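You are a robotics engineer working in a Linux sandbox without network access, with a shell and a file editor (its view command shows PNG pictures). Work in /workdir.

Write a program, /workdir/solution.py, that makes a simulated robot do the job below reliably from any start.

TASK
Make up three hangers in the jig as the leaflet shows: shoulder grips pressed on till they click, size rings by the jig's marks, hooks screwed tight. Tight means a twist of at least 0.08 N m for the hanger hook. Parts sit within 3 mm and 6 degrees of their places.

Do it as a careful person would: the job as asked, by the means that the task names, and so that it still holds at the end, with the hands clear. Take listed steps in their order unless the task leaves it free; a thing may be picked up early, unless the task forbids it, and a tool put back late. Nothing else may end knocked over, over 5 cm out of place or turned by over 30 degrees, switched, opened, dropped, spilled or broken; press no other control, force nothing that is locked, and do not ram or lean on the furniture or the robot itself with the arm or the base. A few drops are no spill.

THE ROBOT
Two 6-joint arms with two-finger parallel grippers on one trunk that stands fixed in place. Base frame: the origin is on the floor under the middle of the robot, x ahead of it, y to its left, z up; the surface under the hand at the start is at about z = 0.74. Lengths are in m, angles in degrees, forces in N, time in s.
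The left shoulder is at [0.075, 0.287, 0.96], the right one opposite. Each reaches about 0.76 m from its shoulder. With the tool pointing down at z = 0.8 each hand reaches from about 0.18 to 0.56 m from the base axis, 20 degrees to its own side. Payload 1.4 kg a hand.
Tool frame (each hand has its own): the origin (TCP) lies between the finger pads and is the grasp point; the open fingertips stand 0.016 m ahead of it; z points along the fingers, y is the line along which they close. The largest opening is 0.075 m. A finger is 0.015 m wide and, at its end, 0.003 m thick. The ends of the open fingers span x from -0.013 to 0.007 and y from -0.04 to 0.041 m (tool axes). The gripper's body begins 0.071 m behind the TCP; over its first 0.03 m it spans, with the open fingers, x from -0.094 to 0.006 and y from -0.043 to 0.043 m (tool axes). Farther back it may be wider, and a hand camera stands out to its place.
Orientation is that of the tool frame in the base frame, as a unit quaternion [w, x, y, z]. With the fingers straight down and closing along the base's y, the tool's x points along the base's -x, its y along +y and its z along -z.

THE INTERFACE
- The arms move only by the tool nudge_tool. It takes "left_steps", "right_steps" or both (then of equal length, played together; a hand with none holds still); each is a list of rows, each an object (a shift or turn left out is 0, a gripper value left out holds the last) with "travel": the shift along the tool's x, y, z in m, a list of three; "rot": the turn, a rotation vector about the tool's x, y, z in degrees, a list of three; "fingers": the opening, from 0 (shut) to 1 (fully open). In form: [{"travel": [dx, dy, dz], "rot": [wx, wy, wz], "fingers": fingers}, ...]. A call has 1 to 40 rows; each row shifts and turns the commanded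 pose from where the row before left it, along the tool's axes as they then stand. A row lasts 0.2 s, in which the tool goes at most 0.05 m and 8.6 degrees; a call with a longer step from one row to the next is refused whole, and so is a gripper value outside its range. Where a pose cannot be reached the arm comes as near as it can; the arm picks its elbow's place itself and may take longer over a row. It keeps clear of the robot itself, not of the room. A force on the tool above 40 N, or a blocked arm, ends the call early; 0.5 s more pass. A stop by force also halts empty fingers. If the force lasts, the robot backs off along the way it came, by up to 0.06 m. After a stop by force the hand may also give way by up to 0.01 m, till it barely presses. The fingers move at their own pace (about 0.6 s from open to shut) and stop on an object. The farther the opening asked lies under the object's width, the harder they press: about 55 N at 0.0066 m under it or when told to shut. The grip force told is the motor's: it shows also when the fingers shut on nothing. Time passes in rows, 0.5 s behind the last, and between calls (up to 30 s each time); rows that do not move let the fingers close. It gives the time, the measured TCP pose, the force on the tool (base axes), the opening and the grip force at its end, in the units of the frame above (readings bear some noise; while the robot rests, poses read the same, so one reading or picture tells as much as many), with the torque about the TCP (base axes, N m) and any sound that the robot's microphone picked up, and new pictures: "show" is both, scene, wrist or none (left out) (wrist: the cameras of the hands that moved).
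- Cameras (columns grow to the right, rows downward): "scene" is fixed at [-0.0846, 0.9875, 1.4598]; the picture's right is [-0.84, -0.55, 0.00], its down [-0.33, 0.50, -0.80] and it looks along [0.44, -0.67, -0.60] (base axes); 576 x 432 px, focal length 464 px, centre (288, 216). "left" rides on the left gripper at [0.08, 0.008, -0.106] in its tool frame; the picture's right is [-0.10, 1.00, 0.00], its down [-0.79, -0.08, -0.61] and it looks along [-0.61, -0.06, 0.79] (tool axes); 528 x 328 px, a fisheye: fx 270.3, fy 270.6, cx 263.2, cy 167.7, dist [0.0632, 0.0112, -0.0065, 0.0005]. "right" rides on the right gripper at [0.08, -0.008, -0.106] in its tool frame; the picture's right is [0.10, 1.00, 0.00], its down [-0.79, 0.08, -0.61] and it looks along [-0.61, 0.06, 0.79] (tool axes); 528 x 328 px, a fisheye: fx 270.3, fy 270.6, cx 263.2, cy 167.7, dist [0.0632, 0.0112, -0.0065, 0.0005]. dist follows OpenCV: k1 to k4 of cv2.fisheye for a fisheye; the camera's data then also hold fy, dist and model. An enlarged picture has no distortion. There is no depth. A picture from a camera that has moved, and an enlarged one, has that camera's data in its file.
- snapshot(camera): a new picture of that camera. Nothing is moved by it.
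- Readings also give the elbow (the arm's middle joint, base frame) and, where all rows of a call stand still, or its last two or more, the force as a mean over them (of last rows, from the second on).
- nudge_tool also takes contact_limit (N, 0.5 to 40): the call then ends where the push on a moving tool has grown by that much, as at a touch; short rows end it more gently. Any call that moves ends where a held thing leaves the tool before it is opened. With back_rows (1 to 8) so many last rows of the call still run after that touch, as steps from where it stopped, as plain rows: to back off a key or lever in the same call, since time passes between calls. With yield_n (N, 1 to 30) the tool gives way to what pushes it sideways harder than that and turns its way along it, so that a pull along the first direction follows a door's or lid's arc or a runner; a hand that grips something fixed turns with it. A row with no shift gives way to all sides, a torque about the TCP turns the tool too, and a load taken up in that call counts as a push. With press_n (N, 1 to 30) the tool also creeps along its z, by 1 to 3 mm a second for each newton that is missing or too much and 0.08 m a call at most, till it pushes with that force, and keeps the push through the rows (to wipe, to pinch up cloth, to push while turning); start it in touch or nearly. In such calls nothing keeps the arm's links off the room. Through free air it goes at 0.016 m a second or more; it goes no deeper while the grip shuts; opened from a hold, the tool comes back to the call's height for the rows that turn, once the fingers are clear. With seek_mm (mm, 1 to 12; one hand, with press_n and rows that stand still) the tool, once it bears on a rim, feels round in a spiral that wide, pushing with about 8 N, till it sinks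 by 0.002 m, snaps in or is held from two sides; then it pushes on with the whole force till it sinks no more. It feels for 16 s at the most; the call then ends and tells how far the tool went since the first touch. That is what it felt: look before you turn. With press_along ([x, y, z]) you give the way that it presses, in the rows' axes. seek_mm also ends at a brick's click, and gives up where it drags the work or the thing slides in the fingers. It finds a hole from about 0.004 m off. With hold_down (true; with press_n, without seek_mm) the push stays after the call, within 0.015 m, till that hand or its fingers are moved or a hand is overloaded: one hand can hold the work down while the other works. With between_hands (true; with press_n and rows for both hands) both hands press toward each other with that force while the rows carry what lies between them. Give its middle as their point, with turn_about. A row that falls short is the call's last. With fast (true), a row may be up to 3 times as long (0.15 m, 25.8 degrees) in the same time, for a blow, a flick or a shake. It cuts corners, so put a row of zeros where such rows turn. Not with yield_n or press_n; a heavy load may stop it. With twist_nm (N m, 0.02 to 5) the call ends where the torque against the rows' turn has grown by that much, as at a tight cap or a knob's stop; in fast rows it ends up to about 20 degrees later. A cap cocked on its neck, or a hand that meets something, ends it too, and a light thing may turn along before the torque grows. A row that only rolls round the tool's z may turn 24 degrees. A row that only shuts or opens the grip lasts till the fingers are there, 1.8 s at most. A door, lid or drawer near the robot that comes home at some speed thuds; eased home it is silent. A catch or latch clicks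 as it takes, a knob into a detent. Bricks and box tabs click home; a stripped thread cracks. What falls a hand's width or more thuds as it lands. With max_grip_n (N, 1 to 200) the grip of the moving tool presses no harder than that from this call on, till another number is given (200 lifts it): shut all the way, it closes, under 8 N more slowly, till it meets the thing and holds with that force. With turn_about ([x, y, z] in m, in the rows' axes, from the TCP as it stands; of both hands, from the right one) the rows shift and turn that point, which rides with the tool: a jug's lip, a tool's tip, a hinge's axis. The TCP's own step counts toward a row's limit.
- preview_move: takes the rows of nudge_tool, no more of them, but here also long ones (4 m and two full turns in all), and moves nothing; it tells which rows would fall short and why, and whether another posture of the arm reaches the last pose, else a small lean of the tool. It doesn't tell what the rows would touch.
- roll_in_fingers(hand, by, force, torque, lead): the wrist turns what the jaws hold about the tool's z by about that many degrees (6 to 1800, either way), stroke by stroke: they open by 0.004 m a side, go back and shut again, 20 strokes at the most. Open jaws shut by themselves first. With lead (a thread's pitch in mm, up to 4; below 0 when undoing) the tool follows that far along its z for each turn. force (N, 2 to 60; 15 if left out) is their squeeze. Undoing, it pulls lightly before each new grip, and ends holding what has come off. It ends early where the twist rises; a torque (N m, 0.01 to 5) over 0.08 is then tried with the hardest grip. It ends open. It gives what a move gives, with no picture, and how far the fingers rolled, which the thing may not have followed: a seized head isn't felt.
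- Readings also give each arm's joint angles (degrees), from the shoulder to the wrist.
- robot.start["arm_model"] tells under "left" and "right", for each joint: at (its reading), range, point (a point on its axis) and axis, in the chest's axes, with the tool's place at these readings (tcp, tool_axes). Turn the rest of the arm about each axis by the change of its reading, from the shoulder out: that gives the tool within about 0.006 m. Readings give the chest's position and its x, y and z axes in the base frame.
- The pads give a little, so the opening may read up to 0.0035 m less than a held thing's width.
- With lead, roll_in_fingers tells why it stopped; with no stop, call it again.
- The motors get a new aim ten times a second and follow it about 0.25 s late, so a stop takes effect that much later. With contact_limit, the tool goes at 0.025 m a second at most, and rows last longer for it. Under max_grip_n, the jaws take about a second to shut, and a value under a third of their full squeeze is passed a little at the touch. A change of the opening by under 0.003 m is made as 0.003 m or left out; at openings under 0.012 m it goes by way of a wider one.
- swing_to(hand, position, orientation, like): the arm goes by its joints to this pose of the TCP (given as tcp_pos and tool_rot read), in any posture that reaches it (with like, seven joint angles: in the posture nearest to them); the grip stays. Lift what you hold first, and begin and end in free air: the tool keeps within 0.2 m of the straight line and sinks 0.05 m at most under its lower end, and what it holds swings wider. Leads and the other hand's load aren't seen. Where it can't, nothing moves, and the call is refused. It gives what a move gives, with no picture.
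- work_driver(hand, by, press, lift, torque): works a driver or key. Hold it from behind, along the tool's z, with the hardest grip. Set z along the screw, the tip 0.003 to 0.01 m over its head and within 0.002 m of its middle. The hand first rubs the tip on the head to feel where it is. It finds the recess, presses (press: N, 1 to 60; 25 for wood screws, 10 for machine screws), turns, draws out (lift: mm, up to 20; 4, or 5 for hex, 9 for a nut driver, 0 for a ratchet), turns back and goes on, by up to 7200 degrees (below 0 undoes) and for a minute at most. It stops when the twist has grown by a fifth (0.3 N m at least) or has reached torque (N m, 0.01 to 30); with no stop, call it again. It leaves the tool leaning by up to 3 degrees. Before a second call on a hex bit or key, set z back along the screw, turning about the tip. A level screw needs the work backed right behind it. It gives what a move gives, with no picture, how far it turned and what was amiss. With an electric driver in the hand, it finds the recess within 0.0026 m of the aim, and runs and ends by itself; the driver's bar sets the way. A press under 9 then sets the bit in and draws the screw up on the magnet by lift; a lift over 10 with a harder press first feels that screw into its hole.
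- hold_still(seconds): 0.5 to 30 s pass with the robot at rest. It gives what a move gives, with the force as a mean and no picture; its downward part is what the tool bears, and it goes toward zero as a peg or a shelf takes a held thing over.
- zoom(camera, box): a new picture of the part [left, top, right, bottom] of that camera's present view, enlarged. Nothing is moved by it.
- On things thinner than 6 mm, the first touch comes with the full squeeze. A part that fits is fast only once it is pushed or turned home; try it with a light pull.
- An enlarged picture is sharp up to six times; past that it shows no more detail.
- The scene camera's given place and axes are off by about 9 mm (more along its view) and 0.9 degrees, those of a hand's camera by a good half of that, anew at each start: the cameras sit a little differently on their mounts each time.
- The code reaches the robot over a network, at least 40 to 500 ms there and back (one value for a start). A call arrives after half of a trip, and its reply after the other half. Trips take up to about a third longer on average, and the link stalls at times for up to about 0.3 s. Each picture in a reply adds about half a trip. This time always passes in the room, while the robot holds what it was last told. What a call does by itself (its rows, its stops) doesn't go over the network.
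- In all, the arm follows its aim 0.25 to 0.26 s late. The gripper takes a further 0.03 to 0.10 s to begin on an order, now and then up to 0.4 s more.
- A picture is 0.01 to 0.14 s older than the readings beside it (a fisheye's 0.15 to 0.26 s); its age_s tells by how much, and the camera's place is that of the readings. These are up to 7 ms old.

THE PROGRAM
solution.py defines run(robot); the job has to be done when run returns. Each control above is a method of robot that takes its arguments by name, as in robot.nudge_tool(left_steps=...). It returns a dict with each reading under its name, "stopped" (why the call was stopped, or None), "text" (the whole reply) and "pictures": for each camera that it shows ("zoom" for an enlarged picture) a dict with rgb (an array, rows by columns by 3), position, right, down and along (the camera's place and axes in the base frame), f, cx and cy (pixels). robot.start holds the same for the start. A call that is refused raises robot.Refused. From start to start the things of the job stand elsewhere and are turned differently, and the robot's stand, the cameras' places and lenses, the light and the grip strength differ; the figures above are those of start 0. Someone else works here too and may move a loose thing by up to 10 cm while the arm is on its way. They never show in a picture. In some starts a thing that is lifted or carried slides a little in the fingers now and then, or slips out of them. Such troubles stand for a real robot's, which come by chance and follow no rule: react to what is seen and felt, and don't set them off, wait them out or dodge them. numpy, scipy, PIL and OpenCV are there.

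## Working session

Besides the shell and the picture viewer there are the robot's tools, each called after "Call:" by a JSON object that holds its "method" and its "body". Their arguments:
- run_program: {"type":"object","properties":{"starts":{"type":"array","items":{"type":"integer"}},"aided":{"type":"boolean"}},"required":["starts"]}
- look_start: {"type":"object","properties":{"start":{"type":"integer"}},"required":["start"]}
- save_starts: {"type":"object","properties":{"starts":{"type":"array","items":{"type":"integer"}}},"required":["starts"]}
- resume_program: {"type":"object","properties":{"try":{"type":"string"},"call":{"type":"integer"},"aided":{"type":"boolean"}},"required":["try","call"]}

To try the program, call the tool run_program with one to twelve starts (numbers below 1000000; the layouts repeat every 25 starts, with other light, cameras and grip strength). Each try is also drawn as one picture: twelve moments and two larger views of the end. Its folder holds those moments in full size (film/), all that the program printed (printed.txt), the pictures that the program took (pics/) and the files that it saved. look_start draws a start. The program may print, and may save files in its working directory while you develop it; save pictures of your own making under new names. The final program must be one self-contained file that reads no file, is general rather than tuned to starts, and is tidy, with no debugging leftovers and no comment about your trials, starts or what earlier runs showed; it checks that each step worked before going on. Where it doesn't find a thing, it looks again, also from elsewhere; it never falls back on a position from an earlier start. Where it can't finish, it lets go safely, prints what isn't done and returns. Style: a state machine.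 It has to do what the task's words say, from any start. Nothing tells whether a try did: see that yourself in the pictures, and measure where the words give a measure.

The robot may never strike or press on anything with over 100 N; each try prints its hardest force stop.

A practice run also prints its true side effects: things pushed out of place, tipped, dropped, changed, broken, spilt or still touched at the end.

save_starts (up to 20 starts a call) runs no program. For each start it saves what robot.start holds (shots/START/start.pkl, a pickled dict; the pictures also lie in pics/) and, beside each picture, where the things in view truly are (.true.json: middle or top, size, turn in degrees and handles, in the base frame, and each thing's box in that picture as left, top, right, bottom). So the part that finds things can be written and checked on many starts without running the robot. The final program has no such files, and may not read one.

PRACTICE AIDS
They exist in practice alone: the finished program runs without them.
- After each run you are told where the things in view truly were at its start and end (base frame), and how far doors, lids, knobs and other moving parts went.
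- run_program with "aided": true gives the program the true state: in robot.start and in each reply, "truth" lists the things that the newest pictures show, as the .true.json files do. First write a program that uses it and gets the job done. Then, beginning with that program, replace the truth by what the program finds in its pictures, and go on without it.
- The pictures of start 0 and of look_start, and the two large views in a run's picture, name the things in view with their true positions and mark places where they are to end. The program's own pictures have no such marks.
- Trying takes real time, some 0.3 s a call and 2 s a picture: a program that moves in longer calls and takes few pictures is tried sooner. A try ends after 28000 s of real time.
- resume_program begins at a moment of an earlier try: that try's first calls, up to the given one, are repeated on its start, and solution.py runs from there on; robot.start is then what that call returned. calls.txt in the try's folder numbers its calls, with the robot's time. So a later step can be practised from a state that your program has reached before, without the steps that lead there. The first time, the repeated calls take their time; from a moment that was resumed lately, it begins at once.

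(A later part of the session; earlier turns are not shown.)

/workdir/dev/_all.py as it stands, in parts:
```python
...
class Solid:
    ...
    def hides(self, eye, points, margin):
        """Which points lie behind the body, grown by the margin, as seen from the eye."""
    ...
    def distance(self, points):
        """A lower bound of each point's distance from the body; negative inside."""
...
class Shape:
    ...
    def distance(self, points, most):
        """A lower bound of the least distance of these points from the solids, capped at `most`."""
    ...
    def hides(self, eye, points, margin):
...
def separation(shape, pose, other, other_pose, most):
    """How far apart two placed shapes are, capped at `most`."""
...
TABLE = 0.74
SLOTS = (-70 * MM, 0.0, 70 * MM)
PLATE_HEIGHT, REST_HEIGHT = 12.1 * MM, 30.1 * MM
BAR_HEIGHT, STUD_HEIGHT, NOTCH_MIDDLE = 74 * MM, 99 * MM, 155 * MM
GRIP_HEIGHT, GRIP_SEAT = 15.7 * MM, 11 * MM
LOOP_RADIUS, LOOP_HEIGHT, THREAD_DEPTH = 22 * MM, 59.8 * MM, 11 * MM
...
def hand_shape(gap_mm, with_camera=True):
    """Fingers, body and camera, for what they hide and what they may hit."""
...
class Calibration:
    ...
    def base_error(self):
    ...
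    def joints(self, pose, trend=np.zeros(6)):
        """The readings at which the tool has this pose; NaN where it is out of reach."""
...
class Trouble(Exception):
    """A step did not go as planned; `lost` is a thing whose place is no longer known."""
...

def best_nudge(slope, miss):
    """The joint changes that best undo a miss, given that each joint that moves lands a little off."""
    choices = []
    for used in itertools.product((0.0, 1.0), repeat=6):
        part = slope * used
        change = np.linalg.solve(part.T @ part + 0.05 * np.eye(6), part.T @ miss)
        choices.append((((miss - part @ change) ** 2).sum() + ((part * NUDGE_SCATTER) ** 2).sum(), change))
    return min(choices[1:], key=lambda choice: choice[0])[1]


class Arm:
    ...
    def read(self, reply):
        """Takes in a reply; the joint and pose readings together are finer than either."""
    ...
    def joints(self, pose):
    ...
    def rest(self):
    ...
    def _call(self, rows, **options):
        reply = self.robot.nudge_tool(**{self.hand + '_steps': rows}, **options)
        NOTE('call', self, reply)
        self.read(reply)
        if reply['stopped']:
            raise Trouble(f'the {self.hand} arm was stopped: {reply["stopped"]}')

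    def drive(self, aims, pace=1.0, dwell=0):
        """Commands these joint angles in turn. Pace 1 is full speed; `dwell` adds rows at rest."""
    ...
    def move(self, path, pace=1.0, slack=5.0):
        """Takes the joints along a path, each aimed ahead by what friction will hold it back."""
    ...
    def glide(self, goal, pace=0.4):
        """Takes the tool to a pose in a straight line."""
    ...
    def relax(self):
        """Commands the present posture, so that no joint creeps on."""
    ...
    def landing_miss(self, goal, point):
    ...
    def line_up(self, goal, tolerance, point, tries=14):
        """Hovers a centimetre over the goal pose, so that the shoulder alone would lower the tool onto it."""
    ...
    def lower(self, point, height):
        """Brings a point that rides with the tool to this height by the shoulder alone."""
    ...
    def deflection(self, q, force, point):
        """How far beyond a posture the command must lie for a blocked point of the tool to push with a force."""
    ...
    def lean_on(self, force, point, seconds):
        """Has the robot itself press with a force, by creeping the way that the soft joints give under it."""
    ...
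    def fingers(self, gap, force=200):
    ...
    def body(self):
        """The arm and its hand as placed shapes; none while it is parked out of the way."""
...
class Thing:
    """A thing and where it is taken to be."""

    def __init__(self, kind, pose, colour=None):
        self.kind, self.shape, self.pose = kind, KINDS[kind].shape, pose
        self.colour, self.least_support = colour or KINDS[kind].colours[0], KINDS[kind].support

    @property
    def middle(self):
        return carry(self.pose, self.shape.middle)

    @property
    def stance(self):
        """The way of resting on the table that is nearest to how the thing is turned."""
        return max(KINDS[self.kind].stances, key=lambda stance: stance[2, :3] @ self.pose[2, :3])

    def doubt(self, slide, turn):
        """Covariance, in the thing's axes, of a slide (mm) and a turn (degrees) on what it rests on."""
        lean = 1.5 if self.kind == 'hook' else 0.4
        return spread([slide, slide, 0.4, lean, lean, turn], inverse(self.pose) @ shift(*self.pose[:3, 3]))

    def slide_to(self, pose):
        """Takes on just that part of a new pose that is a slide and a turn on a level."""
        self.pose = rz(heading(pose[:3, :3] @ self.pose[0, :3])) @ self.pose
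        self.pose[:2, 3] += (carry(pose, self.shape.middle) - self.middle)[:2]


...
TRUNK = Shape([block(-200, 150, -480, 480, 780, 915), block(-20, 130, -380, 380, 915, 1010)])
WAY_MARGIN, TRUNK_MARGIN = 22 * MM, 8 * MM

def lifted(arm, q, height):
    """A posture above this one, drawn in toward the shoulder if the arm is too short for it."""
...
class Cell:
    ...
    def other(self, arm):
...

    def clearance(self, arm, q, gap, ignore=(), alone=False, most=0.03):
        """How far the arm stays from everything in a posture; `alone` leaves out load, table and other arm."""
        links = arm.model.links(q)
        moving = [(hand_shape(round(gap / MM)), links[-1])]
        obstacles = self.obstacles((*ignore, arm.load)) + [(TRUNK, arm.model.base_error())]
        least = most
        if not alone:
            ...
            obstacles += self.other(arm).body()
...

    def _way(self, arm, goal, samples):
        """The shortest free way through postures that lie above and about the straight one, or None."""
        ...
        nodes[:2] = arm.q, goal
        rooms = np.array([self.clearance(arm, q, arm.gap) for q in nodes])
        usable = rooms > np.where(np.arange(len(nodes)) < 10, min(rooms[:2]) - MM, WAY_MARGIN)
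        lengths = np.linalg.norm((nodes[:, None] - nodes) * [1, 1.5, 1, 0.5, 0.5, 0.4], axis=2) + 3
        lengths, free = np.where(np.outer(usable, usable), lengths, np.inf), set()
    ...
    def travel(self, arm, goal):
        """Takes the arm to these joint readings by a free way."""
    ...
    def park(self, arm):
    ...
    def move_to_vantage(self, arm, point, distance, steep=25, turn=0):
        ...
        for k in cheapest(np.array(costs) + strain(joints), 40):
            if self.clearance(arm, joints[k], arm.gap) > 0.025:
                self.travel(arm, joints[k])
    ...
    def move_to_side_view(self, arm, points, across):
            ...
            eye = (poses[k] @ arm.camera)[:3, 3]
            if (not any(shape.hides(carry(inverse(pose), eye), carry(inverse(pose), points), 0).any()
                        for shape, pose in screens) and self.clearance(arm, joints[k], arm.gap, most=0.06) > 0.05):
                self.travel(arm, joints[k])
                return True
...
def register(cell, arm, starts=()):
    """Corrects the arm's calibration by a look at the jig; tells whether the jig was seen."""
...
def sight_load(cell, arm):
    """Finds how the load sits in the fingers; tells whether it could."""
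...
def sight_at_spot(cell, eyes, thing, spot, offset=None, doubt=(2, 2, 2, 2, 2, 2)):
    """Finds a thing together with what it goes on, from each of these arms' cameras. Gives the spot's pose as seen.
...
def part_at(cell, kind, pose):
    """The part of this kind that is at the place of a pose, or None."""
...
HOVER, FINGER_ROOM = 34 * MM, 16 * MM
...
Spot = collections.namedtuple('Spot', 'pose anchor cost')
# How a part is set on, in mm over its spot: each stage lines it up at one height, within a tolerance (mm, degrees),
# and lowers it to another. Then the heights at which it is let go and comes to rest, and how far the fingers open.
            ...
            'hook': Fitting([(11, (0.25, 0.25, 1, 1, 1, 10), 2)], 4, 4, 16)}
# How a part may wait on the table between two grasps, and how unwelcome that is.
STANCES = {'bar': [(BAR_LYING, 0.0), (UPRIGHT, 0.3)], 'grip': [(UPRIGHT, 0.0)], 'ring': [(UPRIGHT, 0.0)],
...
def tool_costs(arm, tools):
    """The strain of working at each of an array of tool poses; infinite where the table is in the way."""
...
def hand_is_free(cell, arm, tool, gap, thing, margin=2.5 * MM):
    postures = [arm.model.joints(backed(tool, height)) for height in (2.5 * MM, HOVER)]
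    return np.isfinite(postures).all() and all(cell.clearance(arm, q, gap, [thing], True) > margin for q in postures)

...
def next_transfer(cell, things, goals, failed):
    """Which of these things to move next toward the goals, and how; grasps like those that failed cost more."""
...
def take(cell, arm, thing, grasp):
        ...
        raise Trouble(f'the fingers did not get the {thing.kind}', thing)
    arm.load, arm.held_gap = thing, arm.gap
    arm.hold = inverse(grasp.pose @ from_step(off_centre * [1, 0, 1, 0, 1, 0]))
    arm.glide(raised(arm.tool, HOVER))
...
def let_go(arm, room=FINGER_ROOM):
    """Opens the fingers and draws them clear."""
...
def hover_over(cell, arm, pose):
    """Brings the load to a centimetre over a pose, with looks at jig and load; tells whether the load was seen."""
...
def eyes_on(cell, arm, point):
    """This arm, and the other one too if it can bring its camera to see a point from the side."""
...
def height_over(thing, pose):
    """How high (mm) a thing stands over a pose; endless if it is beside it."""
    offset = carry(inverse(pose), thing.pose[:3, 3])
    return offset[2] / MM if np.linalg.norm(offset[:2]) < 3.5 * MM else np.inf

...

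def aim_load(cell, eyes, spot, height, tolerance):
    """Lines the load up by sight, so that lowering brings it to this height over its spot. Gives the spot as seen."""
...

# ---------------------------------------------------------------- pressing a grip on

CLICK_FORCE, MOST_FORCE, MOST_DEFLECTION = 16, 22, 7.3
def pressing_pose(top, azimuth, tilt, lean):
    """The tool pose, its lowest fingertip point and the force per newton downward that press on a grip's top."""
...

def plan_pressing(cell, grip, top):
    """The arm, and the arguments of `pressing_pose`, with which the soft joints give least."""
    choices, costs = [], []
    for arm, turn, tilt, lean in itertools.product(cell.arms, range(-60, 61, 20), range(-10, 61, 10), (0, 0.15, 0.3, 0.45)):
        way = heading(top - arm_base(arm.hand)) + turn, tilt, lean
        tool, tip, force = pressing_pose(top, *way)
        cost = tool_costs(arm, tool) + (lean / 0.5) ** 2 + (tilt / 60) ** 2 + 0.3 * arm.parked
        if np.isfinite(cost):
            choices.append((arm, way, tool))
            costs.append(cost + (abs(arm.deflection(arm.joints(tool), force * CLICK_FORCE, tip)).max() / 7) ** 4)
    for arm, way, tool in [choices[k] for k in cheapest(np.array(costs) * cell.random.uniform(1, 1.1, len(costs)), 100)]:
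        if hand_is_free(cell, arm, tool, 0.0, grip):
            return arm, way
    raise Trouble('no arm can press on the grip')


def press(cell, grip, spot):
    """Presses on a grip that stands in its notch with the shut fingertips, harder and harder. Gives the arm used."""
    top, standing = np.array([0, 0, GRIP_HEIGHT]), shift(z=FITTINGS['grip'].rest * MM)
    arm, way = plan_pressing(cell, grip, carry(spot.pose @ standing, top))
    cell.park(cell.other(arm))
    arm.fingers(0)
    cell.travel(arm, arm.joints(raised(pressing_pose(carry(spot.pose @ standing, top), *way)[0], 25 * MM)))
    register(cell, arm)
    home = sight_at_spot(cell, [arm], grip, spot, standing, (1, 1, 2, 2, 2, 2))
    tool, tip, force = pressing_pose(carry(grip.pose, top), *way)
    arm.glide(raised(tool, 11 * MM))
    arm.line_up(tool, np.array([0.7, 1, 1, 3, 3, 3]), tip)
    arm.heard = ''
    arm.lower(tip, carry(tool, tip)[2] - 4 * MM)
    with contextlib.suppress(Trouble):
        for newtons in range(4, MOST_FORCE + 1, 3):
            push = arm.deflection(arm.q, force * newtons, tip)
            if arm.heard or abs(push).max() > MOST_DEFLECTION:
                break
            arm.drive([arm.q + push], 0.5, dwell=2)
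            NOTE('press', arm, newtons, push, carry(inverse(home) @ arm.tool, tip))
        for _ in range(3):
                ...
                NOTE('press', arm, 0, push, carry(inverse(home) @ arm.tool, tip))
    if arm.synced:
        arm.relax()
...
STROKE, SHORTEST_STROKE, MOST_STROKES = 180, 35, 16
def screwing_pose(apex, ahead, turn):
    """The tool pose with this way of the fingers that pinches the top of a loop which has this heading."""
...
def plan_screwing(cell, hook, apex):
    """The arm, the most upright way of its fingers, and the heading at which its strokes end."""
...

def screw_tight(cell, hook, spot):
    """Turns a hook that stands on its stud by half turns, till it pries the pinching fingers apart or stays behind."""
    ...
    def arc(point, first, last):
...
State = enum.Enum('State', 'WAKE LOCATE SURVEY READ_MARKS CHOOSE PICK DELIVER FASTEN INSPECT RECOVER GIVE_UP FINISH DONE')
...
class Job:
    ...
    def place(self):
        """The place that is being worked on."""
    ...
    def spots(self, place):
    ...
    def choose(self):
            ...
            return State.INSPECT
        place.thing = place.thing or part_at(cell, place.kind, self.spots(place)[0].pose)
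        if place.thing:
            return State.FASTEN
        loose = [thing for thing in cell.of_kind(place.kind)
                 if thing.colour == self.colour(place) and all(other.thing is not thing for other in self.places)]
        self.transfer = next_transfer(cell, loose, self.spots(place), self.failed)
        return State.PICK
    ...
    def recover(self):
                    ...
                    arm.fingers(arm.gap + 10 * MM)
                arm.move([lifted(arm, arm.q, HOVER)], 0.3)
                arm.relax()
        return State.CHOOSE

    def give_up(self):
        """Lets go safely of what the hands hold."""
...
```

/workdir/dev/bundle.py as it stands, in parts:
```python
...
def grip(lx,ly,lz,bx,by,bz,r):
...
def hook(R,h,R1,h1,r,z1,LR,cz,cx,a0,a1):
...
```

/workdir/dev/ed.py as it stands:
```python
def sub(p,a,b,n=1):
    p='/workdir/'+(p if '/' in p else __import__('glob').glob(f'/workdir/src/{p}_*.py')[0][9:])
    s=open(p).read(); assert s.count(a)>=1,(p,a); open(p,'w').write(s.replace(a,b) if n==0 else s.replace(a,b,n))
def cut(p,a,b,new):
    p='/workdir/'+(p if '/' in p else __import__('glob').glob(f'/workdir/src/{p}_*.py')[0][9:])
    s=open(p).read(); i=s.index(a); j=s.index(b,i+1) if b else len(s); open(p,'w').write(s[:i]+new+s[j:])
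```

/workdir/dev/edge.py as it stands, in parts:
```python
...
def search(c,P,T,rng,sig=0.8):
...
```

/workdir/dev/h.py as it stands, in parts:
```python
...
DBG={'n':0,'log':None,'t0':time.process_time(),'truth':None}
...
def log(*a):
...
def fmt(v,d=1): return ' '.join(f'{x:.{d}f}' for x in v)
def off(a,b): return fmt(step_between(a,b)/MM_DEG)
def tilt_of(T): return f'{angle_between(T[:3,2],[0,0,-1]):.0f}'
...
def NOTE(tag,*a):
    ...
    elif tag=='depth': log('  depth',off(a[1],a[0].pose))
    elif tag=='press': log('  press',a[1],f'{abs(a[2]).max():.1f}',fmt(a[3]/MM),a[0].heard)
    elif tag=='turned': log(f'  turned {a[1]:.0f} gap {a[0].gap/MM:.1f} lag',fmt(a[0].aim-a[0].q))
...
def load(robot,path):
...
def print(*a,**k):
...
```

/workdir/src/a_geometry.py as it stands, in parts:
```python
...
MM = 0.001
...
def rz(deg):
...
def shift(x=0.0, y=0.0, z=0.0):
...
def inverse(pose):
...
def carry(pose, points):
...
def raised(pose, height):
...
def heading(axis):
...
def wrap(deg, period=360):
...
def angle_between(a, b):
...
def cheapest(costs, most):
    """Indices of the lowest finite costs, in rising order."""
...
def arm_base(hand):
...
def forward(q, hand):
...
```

```bash
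cd /workdir && cat dev/st2.py; python3 dev/st2.py 36 | head -60
```

```text
import glob,re,sys,collections
rows=collections.defaultdict(list)
for f in sorted(sum([glob.glob(f'/workdir/runs/{r}_start*/log.txt') for r in sys.argv[1:]],[])):
    L=open(f).read().split('\n'); st=None
    for i,l in enumerate(L):
        if re.match(r'[A-Z_]+ call',l): st=l.split()[0]; 
        if st=='DELIVER' and l.startswith('  depth'):
            p=L[i-1]; m=re.search(r' (bar|grip|ring|hook)(\*?) (\S+)( BAD)?',p)
            if m and m[2]: rows[m[1]].append((f.split('/')[-2],i+1,m[3],bool(m[4]),[float(x) for x in l.split()[1:]]))
for k,R in rows.items():
    lim={'bar':2,'grip':6.55,'ring':19,'hook':7.5}[k]
    print(k,len(R),'BAD',sum(r[3] for r in R),'high',sum(r[4][2]>lim for r in R))
    for r in R:
        if r[3] or r[4][2]>lim or abs(r[4][0])>2 or abs(r[4][1])>2: print('   ',*r)
```

```bash
cd /workdir && cat > dev/st3.py <<'E'
import glob,re,sys,collections,numpy as np
np.set_printoptions(precision=1,suppress=True,linewidth=200)
rows=collections.defaultdict(list)
for f in sorted(sum([glob.glob(f'/workdir/runs/{r}_start*/log.txt') for r in sys.argv[1:]],[])):
    L=open(f).read().split('\n'); st=None
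    for i,l in enumerate(L):
        if re.match(r'[A-Z_]+ call',l): st=l.split()[0]; 
        if l.startswith('  depth'):
            p=L[i-1]; m=re.search(r' (bar|grip|ring|hook)(\*?) (\S+)( BAD)?',p)
            if m: rows[st,m[1]+m[2]].append((f.split('/')[-2],i+1,m[3],bool(m[4]),[float(x) for x in l.split()[1:]]))
for k,R in sorted(rows.items()):
    A=np.array([r[4] for r in R]); print(k,len(R),'median',np.median(A,0)[:5],'p90|.|',np.percentile(abs(A),90,axis=0)[:5],'max',abs(A).max(0)[:5])
    if k[0]=='DELIVER' and k[1][-1]!='*':
        lim={'bar':[2,2,2,.6,3],'grip':[1.2,2,3,3,3.5],'ring':[1,1,1.5,3,3],'hook':[1,1,6,3,3]}[k[1]]
        for r in R:
            if (abs(np.array(r[4][:5]))>lim).any(): print('    ',*r)
E
python3 dev/st3.py 036; python3 dev/st2.py 036 | grep -v "^    "
```

```text
('DELIVER', 'bar') 35 median [0.1 0.1 0.3 0.  0.2] p90|.| [0.6 0.7 0.4 0.1 1. ] max [1.2 0.8 0.6 0.2 1.3]
('DELIVER', 'bar*') 93 median [ 0.4  0.   2.3  0.  -0.5] p90|.| [7.3 1.7 5.5 0.8 3.1] max [41.7  9.6 27.4  2.3 12.3]
('DELIVER', 'grip') 61 median [-0.1 -0.2  1.4 -0.1  0. ] p90|.| [0.5 1.6 2.1 1.6 1.9] max [1.  2.7 2.6 5.5 2.8]
     036_start15 777 0.87/431/0.99/16 False [0.7, 2.7, 2.6, 5.5, -1.7, 0.0]
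     036_start16 628 0.81/329/0.99/6 False [0.4, -2.2, -0.2, -0.7, -1.5, -0.1]
     036_start17 602 0.86/453/0.88/11 False [-0.1, 2.1, 2.5, 4.8, -1.6, -0.1]
('DELIVER', 'grip*') 70 median [-0.1  0.   4.8  0.  -0.1] p90|.| [0.7 1.  6.7 1.2 1.8] max [ 1.3  3.  10.3  1.9  3.5]
('DELIVER', 'hook') 24 median [-0.2  0.1  3.6  0.3 -0.1] p90|.| [0.7 0.8 4.1 0.9 0.6] max [1.2 1.  5.  2.6 1.2]
     036_start26 808 0.79/518/0.98/4 False [-1.2, -0.9, 3.2, 2.6, 1.2, -1.7]
('DELIVER', 'hook*') 25 median [0.  0.3 3.9 0.3 0.2] p90|.| [1.  0.9 4.7 1.6 0.7] max [2.1 2.7 6.6 5.9 2.5]
('DELIVER', 'ring') 27 median [ 0.2 -0.1  0.1  0.1  0.3] p90|.| [0.7 0.5 0.4 0.5 0.8] max [0.7 0.7 0.7 0.7 1.4]
('DELIVER', 'ring*') 27 median [-0.6  0.5 13.   1.6  3.2] p90|.| [ 0.7  0.8 14.8  3.6  4.8] max [ 0.9  0.8 15.8  5.1  5.6]
('FASTEN', 'grip') 9 median [-0.3  1.3  1.  -0.4  0.1] p90|.| [0.6 1.9 1.6 3.5 0.3] max [0.6 2.5 1.7 4.2 0.5]
('FASTEN', 'hook') 236 median [-0.2  0.2  2.7 -0.1  0.2] p90|.| [0.6 0.5 4.1 0.5 0.6] max [1.5 0.9 4.8 2.1 2.2]
('INSPECT', 'bar') 21 median [-0.5 -0.5 -0.1  0.1  0.2] p90|.| [1.1 1.  0.9 0.3 1.7] max [1.4 1.2 1.4 1.3 2.5]
('INSPECT', 'grip') 42 median [-0.1 -0.6  0.1  0.2  0. ] p90|.| [0.4 1.1 0.4 0.6 0.8] max [0.5 1.1 0.5 0.8 1.3]
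('INSPECT', 'hook') 21 median [-0.1  0.2  0.8  0.2  0.1] p90|.| [0.3 0.5 1.4 0.7 0.4] max [0.5 0.7 1.6 1.4 0.8]
('INSPECT', 'ring') 21 median [-0.1  0.   0.2  0.2  0.5] p90|.| [0.5 0.6 0.7 0.5 0.7] max [0.7 0.8 0.8 0.6 0.8]
bar 93 BAD 0 high 53
grip 70 BAD 0 high 9
ring 27 BAD 0 high 0
hook 25 BAD 1 high 0
```

```bash
cd /workdir && grep -n -E "^FASTEN|^!!|STOPPED|TEXT" runs/036_start26/log.txt | tail -22 | cut -c1-220; awk '/^FASTEN call 1407/{f=1} f' runs/036_start26/log.txt | grep -v " jig \| bar " | head -120 | tail -62 | cut -c1-150
```

```text
864:FASTEN call 1407 cpu 347 [the hook of the far hanger] 
921:  TEXT 1515 stopped in row 4 (left hand): the held thing left the tool; the commanded pose is now the measured one | q 19 47 59 20 86 43
922:  STOPPED stopped in row 4 (left hand): the held thing left the tool; the commanded pose is now the measured one call 1515 F -0.8 -0.1 1.7
923:!! FASTEN: the left arm was stopped: stopped in row 4 (left hand): the held thing left the tool; the commanded pose is now the measured one
926:FASTEN call 1521 cpu 354 [the hook of the far hanger] 
934:  TEXT 1538 stopped in row 1 (left hand): the held thing left the tool; the commanded pose is now the measured one | q 19 47 60 19 86 42
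935:  STOPPED stopped in row 1 (left hand): the held thing left the tool; the commanded pose is now the measured one call 1538 F -0.4 -0.7 0.9
936:!! FASTEN: the left arm was stopped: stopped in row 1 (left hand): the held thing left the tool; the commanded pose is now the measured one
939:FASTEN call 1544 cpu 356 [the hook of the far hanger] 
947:  TEXT 1557 stopped in row 3 (left hand): the held thing left the tool; the commanded pose is now the measured one | q 19 47 60 19 86 43
948:  STOPPED stopped in row 3 (left hand): the held thing left the tool; the commanded pose is now the measured one call 1557 F -0.9 0.1 0.2
949:!! FASTEN: the left arm was stopped: stopped in row 3 (left hand): the held thing left the tool; the commanded pose is now the measured one
952:FASTEN call 1563 cpu 358 [the hook of the far hanger] 
960:  TEXT 1578 stopped in row 3 (left hand): the held thing left the tool; the commanded pose is now the measured one | q 19 47 60 18 86 43
961:  STOPPED stopped in row 3 (left hand): the held thing left the tool; the commanded pose is now the measured one call 1578 F 1.3 -0.1 -0.4
962:!! FASTEN: the left arm was stopped: stopped in row 3 (left hand): the held thing left the tool; the commanded pose is now the measured one
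965:FASTEN call 1584 cpu 359 [the hook of the far hanger] 
973:  TEXT 1599 stopped in row 3 (left hand): the held thing left the tool; the commanded pose is now the measured one | q 19 47 60 19 86 43
974:  STOPPED stopped in row 3 (left hand): the held thing left the tool; the commanded pose is now the measured one call 1599 F 0.5 -0.3 1.0
975:!! FASTEN: the left arm was stopped: stopped in row 3 (left hand): the held thing left the tool; the commanded pose is now the measured one
978:!! Not done: the hook of the far hanger, the hook of the middle hanger, the hook of the near hanger
979:!! calls 1607 cpu 361 done 12 MB 150
  turned 107 gap 3.5 lag 0.2 0.1 0.7 -0.7 0.7 -1.5
  turned 86 gap 4.2 lag 0.3 -2.0 2.1 -0.9 0.6 -2.0
  turned 64 gap 4.6 lag 0.3 -2.2 2.2 -0.7 0.8 -1.9
  turned 43 gap 4.9 lag 0.3 -2.2 2.1 -0.5 0.6 -2.2
  turned 21 gap 5.3 lag 0.1 -2.1 2.0 -0.6 0.4 -2.8
  turned 0 gap 6.3 lag -0.1 -2.0 1.8 -0.5 0.3 -2.7
  o659 c1502 l hook 0.89/248/0.97/13 | 1.6 -0.3 -0.5 -1.7 2.0 28.0
  depth 1.5 -0.3 -0.2 0.6 2.2 79.8
  turned 184 gap 5.9 lag -0.0 1.1 0.1 0.2 0.3 -2.9
  turned 161 gap 5.9 lag -0.1 1.2 0.5 -0.6 1.0 -2.0
  turned 138 gap 3.2 lag -0.0 1.4 0.2 -0.7 1.9 -1.8
  TEXT 1515 stopped in row 4 (left hand): the held thing left the tool; the commanded pose is now the measured one | q 19 47 59 20 86 43
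  STOPPED stopped in row 4 (left hand): the held thing left the tool; the commanded pose is now the measured one call 1515 F -0.8 -0.1 1.7
!! FASTEN: the left arm was stopped: stopped in row 4 (left hand): the held thing left the tool; the commanded pose is now the measured one
RECOVER call 1515 cpu 354 [the hook of the far hanger] 
CHOOSE call 1521 cpu 354 [the hook of the far hanger] 
FASTEN call 1521 cpu 354 [the hook of the far hanger] 
  o662 c1526 l hook 0.89/263/0.97/1 | 0.6 0.2 0.4 -0.5 0.4 0.2
  depth 0.6 0.2 0.4 -0.1 0.7 79.2
  turned 184 gap 5.6 lag 0.1 1.6 -0.9 0.6 0.8 -2.9
  turned 161 gap 5.9 lag 0.0 1.8 -0.9 0.7 1.2 -1.7
  turned 138 gap 3.2 lag -0.1 2.1 -1.4 0.5 1.7 -1.3
  TEXT 1538 stopped in row 1 (left hand): the held thing left the tool; the commanded pose is now the measured one | q 19 47 60 19 86 42
  STOPPED stopped in row 1 (left hand): the held thing left the tool; the commanded pose is now the measured one call 1538 F -0.4 -0.7 0.9
!! FASTEN: the left arm was stopped: stopped in row 1 (left hand): the held thing left the tool; the commanded pose is now the measured one
RECOVER call 1538 cpu 356 [the hook of the far hanger] 
CHOOSE call 1544 cpu 356 [the hook of the far hanger] 
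FASTEN call 1544 cpu 356 [the hook of the far hanger] 
  o665 c1549 l hook 0.89/271/0.96/3 | 0.8 0.3 -0.3 -0.9 0.6 1.0
  depth 0.8 0.3 0.6 -0.3 1.2 79.8
  turned 184 gap 5.6 lag 0.0 1.5 -0.7 0.5 0.6 -3.1
  turned 161 gap 5.9 lag -0.0 1.7 -0.7 0.4 1.1 -2.5
  turned 138 gap 3.2 lag -0.0 1.8 -0.7 -0.1 1.9 -1.9
  TEXT 1557 stopped in row 3 (left hand): the held thing left the tool; the commanded pose is now the measured one | q 19 47 60 19 86 43
  STOPPED stopped in row 3 (left hand): the held thing left the tool; the commanded pose is now the measured one call 1557 F -0.9 0.1 0.2
!! FASTEN: the left arm was stopped: stopped in row 3 (left hand): the held thing left the tool; the commanded pose is now the measured one
RECOVER call 1557 cpu 358 [the hook of the far hanger] 
CHOOSE call 1563 cpu 358 [the hook of the far hanger] 
FASTEN call 1563 cpu 358 [the hook of the far hanger] 
  o668 c1570 l hook 0.89/270/0.96/3 | 0.8 0.3 -0.6 -0.8 0.7 0.4
  depth 0.8 0.3 0.5 -0.2 1.1 79.6
  turned 184 gap 5.6 lag 0.0 1.4 -0.7 0.6 0.5 -3.4
  turned 161 gap 6.6 lag 0.1 1.9 -1.2 0.9 1.1 -2.7
  turned 138 gap 3.2 lag -0.0 2.1 -1.4 0.6 1.9 -1.9
  TEXT 1578 stopped in row 3 (left hand): the held thing left the tool; the commanded pose is now the measured one | q 19 47 60 18 86 43
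  STOPPED stopped in row 3 (left hand): the held thing left the tool; the commanded pose is now the measured one call 1578 F 1.3 -0.1 -0.4
!! FASTEN: the left arm was stopped: stopped in row 3 (left hand): the held thing left the tool; the commanded pose is now the measured one
RECOVER call 1578 cpu 359 [the hook of the far hanger] 
CHOOSE call 1584 cpu 359 [the hook of the far hanger] 
FASTEN call 1584 cpu 359 [the hook of the far hanger] 
  o671 c1591 l hook 0.88/262/0.96/2 | 0.7 0.3 -0.6 -0.7 0.7 0.4
  depth 0.7 0.3 0.5 -0.2 1.0 79.5
  turned 184 gap 5.6 lag 0.0 1.5 -0.8 0.6 0.7 -3.0
  turned 161 gap 5.9 lag 0.1 1.8 -1.1 1.0 1.2 -2.4
  turned 138 gap 3.2 lag 0.1 1.9 -0.9 0.2 2.1 -2.0
  TEXT 1599 stopped in row 3 (left hand): the held thing left the tool; the commanded pose is now the measured one | q 19 47 60 19 86 43
  STOPPED stopped in row 3 (left hand): the held thing left the tool; the commanded pose is now the measured one call 1599 F 0.5 -0.3 1.0
!! FASTEN: the left arm was stopped: stopped in row 3 (left hand): the held thing left the tool; the commanded pose is now the measured one
GIVE_UP call 1599 cpu 361 [the hook of the far hanger] 
FINISH call 1605 cpu 361 [the hook of the far hanger] 
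!! Not done: the hook of the far hanger, the hook of the middle hanger, the hook of the near hanger
!! calls 1607 cpu 361 done 12 MB 150
```

```bash
cd /workdir && cp -r src src_v3 && cd dev && python3 - <<'E'
from ed import *
# ---- clearances per obstacle
cut('g','    def clearance(self','    def _way(', '''    def rooms(self, arm, q, gap, ignore=(), alone=False, most=0.03):
        """How far the arm stays from each thing in a posture; `alone` leaves out load, table and other arm."""
        def limb_room(points, radius, shape, pose):
            return shape.distance(carry(inverse(pose), points), most + radius) - radius

        links, hand = arm.model.links(q), hand_shape(round(gap / MM))
        upper_arm = np.linspace(links[1][:3, 3], links[2][:3, 3], 8)
        forearm = np.vstack([np.linspace(links[k][:3, 3], links[k + 1][:3, 3], 6) for k in (2, 3)])
        moving, obstacles = [(hand, links[-1])], self.obstacles((*ignore, arm.load)) + [(TRUNK, arm.model.base_error())]
        rooms = [separation(hand, forward(q, arm.hand), TRUNK, shift(TRUNK_MARGIN), most)]
        if not alone:
            moving += [(arm.load.shape, links[-1] @ arm.hold)] if arm.load else []
            obstacles += self.other(arm).body()
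            rooms += [carry(pose, shape.points)[:, 2].min() - TABLE for shape, pose in moving]
        rooms += [min(limb_room(forearm, 0.04, *obstacle), *(separation(*part, *obstacle, most) for part in moving))
                  for obstacle in obstacles]
        rooms += [limb_room(forearm, 0.04, *part) for part in moving[1:]]
        return np.array(rooms + [limb_room(upper_arm, 0.035, *part) for part in moving])

    def _leg_is_free(self, arm, a, b, rooms_a, rooms_b):
        """Whether the straight way between two postures keeps its distance from each thing, or gains it from an end."""
        count = int(abs(b - a).max() / 2.5) + 2
        for k in sorted(range(1, count), key=lambda k: -(k & -k)):
            need = np.minimum(rooms_a + (k - 1) * 2 * MM, rooms_b + (count - k - 1) * 2 * MM).clip(max=WAY_MARGIN)
            if (self.rooms(arm, a + (b - a) * k / count, arm.gap) < need - 1.5 * MM).any():
                return False
        return True

''')
sub('g','''        rooms = np.array([self.clearance(arm, q, arm.gap) for q in nodes])
        usable = rooms > np.where(np.arange(len(nodes)) < 10, min(rooms[:2]) - MM, WAY_MARGIN)
''','''        rooms = np.array([self.rooms(arm, q, arm.gap) for q in nodes])
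        at_ends = (rooms[:2].min(0) - MM).clip(max=WAY_MARGIN / 2)
        usable = np.r_[(rooms[:10] > at_ends).all(1), (rooms[10:] > WAY_MARGIN).all(1)]
''')
sub('g','self.clearance(arm, joints[k], arm.gap) > 0.025','self.rooms(arm, joints[k], arm.gap).min() > 0.025')
sub('g','''            if (not any(shape.hides(carry(inverse(pose), eye), carry(inverse(pose), points), 0).any()
                        for shape, pose in screens) and self.clearance(arm, joints[k], arm.gap, most=0.06) > 0.05):
''','''            hidden = any(shape.hides(carry(inverse(pose), eye), carry(inverse(pose), points), 0).any()
                         for shape, pose in screens)
            if not hidden and self.rooms(arm, joints[k], arm.gap, most=0.06).min() > 0.05:
''')
sub('g','22 * MM, 8 * MM','22 * MM, 12 * MM')
sub('h','''    return np.isfinite(postures).all() and all(cell.clearance(arm, q, gap, [thing], True) > margin for q in postures)''',
'''    return np.isfinite(postures).all() and all(cell.rooms(arm, q, gap, [thing], True).min() > margin for q in postures)''')
sub('c','99 * MM, 155 * MM','99 * MM, 156.2 * MM')

# ---- fittings
cut('h','# How a part is set on','# How a part may wait','''# How a part is set on, in mm over its spot: it is lined up at its entry, within a tolerance (mm, degrees), and lowered
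# to a depth; below a limit it is in. Then the heights at which it is let go and comes to rest, and how far the
# fingers open.
Fitting = collections.namedtuple('Fitting', 'entry tolerance depth limit release rest room')
FITTINGS = {'bar': Fitting(18, (1, 1, 1, 0.5, 1, 0.5), -3, 5, 0, 0, 16),
            'grip': Fitting(8.6, (0.5, 0.5, 1, 1.5, 1.5, 1), 3, 6.5, 4.5, 1.5, 6),
            'ring': Fitting(25, (0.25, 0.25, 1, 2, 2, 20), 13, 19, 13, 0, 16),
            'hook': Fitting(11, (0.25, 0.25, 1, 1, 1, 10), 2, 7.5, 4, 4, 16)}
''')
sub('i','''    offset = carry(inverse(pose), thing.pose[:3, 3])
''','''    guided = np.array([0, 0, COMB_HEIGHT * (thing.kind == 'bar')])
    offset = carry(inverse(pose) @ thing.pose, guided) - guided
''')
sub('c','PLATE_HEIGHT, REST_HEIGHT = 12.1 * MM, 30.1 * MM','PLATE_HEIGHT, REST_HEIGHT, COMB_HEIGHT = 12.1 * MM, 30.1 * MM, 32 * MM')
cut('i','def aim_load(','# ---------------------------------------------------------------- pressing','''def check_seat(thing, spot, home):
    """Marks a part that stands too high in its spot, as that was seen, or a grip that stands askew."""
    tilt = angle_between(thing.pose[:3, 2], home[:3, 2]) * (thing.kind == 'grip')
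    if height_over(thing, home) > FITTINGS[thing.kind].rest + 3.5 or tilt > 4:
        thing.pose, thing.askew = spot.pose @ inverse(home) @ thing.pose, True
        raise Trouble(f'the {thing.kind} does not sit right in its spot')


def aim_load(cell, eyes, spot):
    """Lines the load up by sight, so that lowering brings it to the entry of its spot. Gives the spot as seen."""
    arm, fitting = eyes[0], FITTINGS[eyes[0].load.kind]
    for attempt in range(4):
        home = sight_at_spot(cell, eyes, arm.load, spot)
        goal, point = raised(home, fitting.entry * MM) @ inverse(arm.hold), arm.hold[:3, 3]
        NOTE('miss', arm, goal, point)
        if attempt == 3 or (attempt and (abs(arm.landing_miss(goal, point) / fitting.tolerance) < 1.5).all()):
            return home
        arm.line_up(goal, np.array(fitting.tolerance), point)


def lower_in(cell, eyes, spot):
    """Lowers the load into its spot and tells whether it went in; if not, it is lifted out again."""
    arm, thing, fitting = eyes[0], eyes[0].load, FITTINGS[eyes[0].load.kind]
    home = aim_load(cell, eyes, spot)
    for depth in (fitting.depth, fitting.depth - 2):
        if thing.kind == 'bar':
            arm.lower(arm.hold[:3, 3], min(thing.pose[2, 3], home[2, 3] + (fitting.entry - 3) * MM))
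            arm.glide(raised(home, depth * MM) @ inverse(arm.hold), 0.2)
            arm.relax()
        else:
            arm.lower(arm.hold[:3, 3], home[2, 3] + depth * MM)
        home = sight_at_spot(cell, eyes, thing, spot)
        NOTE('depth', thing, home)
        if height_over(thing, home) < fitting.limit:
            return True
    arm.glide(raised(arm.tool, home[2, 3] + (fitting.entry + 12) * MM - thing.pose[2, 3]), 0.25)
    arm.relax()
    return False


def set_on(cell, arm, spot):
    """Sets the load on the thing that takes it, watched from two sides, and lets go."""
    thing, fitting = arm.load, FITTINGS[arm.load.kind]
    entry = raised(spot.pose, fitting.entry * MM)
    if not hover_over(cell, arm, entry):
        raise Trouble(f'the {thing.kind} does not sit well in the fingers')
    eyes = eyes_on(cell, arm, entry[:3, 3] + [0, 0, COMB_HEIGHT * (thing.kind == 'bar')])
    if not any(lower_in(cell, eyes, spot) for _ in range(3)):
        raise Trouble(f'the {thing.kind} does not go on')
    offset = rz(heading(spot.pose[:3, :3].T @ thing.pose[:3, 0])) @ shift(z=fitting.rest * MM)
    let_go(arm, fitting.room * MM)
    home = sight_at_spot(cell, eyes, thing, spot, offset, (1, 1, 3, 2, 2, 2))
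    NOTE('depth', thing, home)
    check_seat(thing, spot, home)


''')
sub('i','    arm.load, arm.held_gap = thing, arm.gap\n','    arm.load, arm.held_gap, thing.askew = thing, arm.gap, False\n')
sub('f','''    """A thing and where it is taken to be."""''','''    """A thing and where it is taken to be; `askew` marks a part that has to be set in its place anew."""''')
sub('f','KINDS[kind].shape, pose\n','KINDS[kind].shape, pose\n        self.askew = False\n')
sub('j','''        place.thing = place.thing or part_at(cell, place.kind, self.spots(place)[0].pose)
        if place.thing:
            return State.FASTEN
''','''        there = place.thing or part_at(cell, place.kind, self.spots(place)[0].pose)
        place.thing = there if there and not there.askew else None
        if place.thing:
            return State.FASTEN
''')
sub('j','''        self.transfer = next_transfer(cell, loose, self.spots(place), self.failed)''','''        askew = [thing for thing in loose if thing.askew]
        self.transfer = next_transfer(cell, askew or loose, self.spots(place), self.failed)''')
sub('j','''                arm.move([lifted(arm, arm.q, HOVER)], 0.3)
                arm.relax()
''','''                arm.move([lifted(arm, arm.q, HOVER)], 0.3)
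                arm.relax()
            if arm.load:
                sight_load(self.cell, arm)
''')

# ---- pressing
cut('i','def plan_pressing(','def press(','''def plan_pressing(cell, grip, top):
    """The arm, and the arguments of `pressing_pose`, with which the soft joints give least.

    The hand must also be free when the joints have given so far that it tilts over.
    """
    choices, costs = [], []
    for arm, turn, tilt, lean in itertools.product(cell.arms, range(-60, 61, 20), range(-10, 61, 5), (0, 0.15, 0.3)):
        azimuth = heading(top - arm_base(arm.hand)) + turn
        tool, tip, force = pressing_pose(top, azimuth, tilt, lean)
        cost = tool_costs(arm, tool) + (lean / 0.5) ** 2 + (tilt / 60) ** 2 + 0.3 * arm.parked
        if np.isfinite(cost):
            push = arm.deflection(arm.joints(tool), force * CLICK_FORCE, tip)
            overrun = push[1:4].sum() * max(0, 1 - MOST_DEFLECTION / abs(push).max())
            choices.append((arm, (azimuth, tilt, lean), [tool, pressing_pose(top, azimuth, tilt + overrun, lean)[0]]))
            costs.append((cost + (abs(push).max() / 7) ** 4) * cell.random.uniform(1, 1.1))
    for arm, way, tools in [choices[k] for k in cheapest(np.array(costs), 150)]:
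        if all(hand_is_free(cell, arm, tool, 0.0, grip) for tool in tools):
            return arm, way
    raise Trouble('no arm can press on the grip')


def push_till_click(arm, force, tip):
    """Pushes harder and harder: by aiming beyond the posture, and where the joints give too far, by leaning on."""
    push = np.zeros(6)
    for newtons in range(4, MOST_FORCE + 1, 3):
        last, push = push, arm.deflection(arm.q, force * newtons, tip)
        if arm.heard or max(abs(push).max(), abs(arm.aim - arm.q + push - last).max()) > MOST_DEFLECTION:
            break
        arm.drive([arm.q + push], 0.5, dwell=2)
        NOTE('press', arm, newtons, push, tip)
    for newtons in (14, 18, MOST_FORCE, MOST_FORCE):
        if not arm.heard:
            arm.lean_on(force * newtons, tip, 1.6)
            NOTE('press', arm, -newtons, push, tip)


''')
cut('i','    tool, tip, force = pressing_pose(carry(grip.pose, top), *way)','    if arm.synced:','''    NOTE('home', grip, home)
    check_seat(grip, spot, home)
    tool, tip, force = pressing_pose(carry(grip.pose, top), *way)
    arm.glide(raised(tool, 11 * MM))
    arm.line_up(tool, np.array([0.7, 1, 1, 3, 3, 3]), tip)
    arm.heard = ''
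    arm.lower(tip, carry(tool, tip)[2] - 4 * MM)
    with contextlib.suppress(Trouble):
        push_till_click(arm, force, tip)
''')
sub('dev/h.py',"""    elif tag=='press': log('  press',a[1],f'{abs(a[2]).max():.1f}',fmt(a[3]/MM),a[0].heard)""","""    elif tag=='home': DBG['home']=a[1]; log('  depth',off(a[1],a[0].pose))
    elif tag=='press': log('  press',a[1],f'{abs(a[2]).max():.1f} lag {abs(a[0].aim-a[0].q).max():.1f}',fmt(carry(inverse(DBG['home'])@a[0].tool,a[3])/MM),'tilt',tilt_of(a[0].tool),a[0].heard)""")

# ---- screwing
sub('e','''def best_nudge(''','''class SlidOff(Trouble):
    """The fingers have slid off what they held."""


def best_nudge(''')
sub('e','''            raise Trouble(f'the {self.hand} arm was stopped: {reply["stopped"]}')''','''            kind = SlidOff if 'left the tool' in reply['stopped'] else Trouble
            raise kind(f'the {self.hand} arm was stopped: {reply["stopped"]}')''')
cut('i','def screw_tight(',None,'''def arc(arm, apex, ahead, first, last):
    """The postures in which the fingers go round from one heading of the loop to another."""
    turns = np.linspace(first, last, 2 + int(abs(last - first) / 10))
    return [arm.joints(screwing_pose(apex, ahead, turn)) for turn in turns]


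def stroke(arm, apex, ahead, start, end):
    """Pinches the loop and turns it, the harder the more the pads slant, till it pries them apart or they slide off.

    Gives the last heading at which they held it, and whether they were pried apart.
    """
    held_to, force = start, 0.0
    with contextlib.suppress(SlidOff):
        for first, last in itertools.pairwise(np.linspace(start, end, 2 + int((start - end) / 24))):
            wanted = PINCH_FORCE / (1 - screwing_pose(apex, ahead, (first + last) / 2)[2, 1] ** 2)
            if abs(wanted - force) > 0.2 * wanted:
                arm.fingers(0, wanted)
                arm.rest()
                force = wanted
            arm.move(arc(arm, apex, ahead, first, last)[1:], 0.8, slack=9)
            NOTE('turned', arm, last - end, force)
            if arm.gap < 1.5 * MM:
                break
            held_to = last
            if arm.gap > 8 * MM:
                return held_to, True
    return held_to, False


def screw_tight(cell, hook, spot):
    """Turns a hook that stands on its stud by half turns, till it is down and no longer follows the fingers."""
    axis = shift(*spot.pose[:3, 3])
    spot, top = spot._replace(pose=axis), np.array([0, 0, LOOP_HEIGHT + LOOP_RADIUS])
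    offset = shift(z=np.clip(hook.pose[2, 3] - axis[2, 3], 0, 4 * MM)) @ rz(heading(hook.pose[:3, 0]))
    arm, ahead, end = plan_screwing(cell, hook, carry(axis @ offset, top))
    back, middle = ahead * (0.025 + LOOP_RADIUS * (1 + ahead[2])), end + STROKE / 2
    cell.park(cell.other(arm))
    arm.fingers(24 * MM)
    cell.travel(arm, arm.joints(screwing_pose(carry(axis @ offset, top) - back, ahead, middle)))
    start, held_to, pried = 0.0, 0.0, False
    for _ in range(MOST_STROKES):
        register(cell, arm)
        home = sight_at_spot(cell, [arm], hook, spot, offset, (0.7, 0.7, 1.5, 1, 1, 15))
        NOTE('depth', hook, home)
        height, turn = height_over(hook, home), heading(hook.pose[:3, 0])
        if height > 8:
            raise Trouble('the hook is off its stud')
        if height < 2.2 and (pried or (start - held_to > 20 and abs(wrap(turn - before, 360)) < 12)):
            return
        ...
''')
E
grep -n "def wrap" -A4 ../src/a_geometry.py; grep -n "def heading" -A4 ../src/a_geometry.py
```

```text
94:def wrap(deg, period=360):
95-    return (deg + period / 2) % period - period / 2
96-
97-
98-def angle_between(a, b):
90:def heading(axis):
91-    return np.arctan2(axis[1], axis[0]) / DEG
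92-
93-
94-def wrap(deg, period=360):
```

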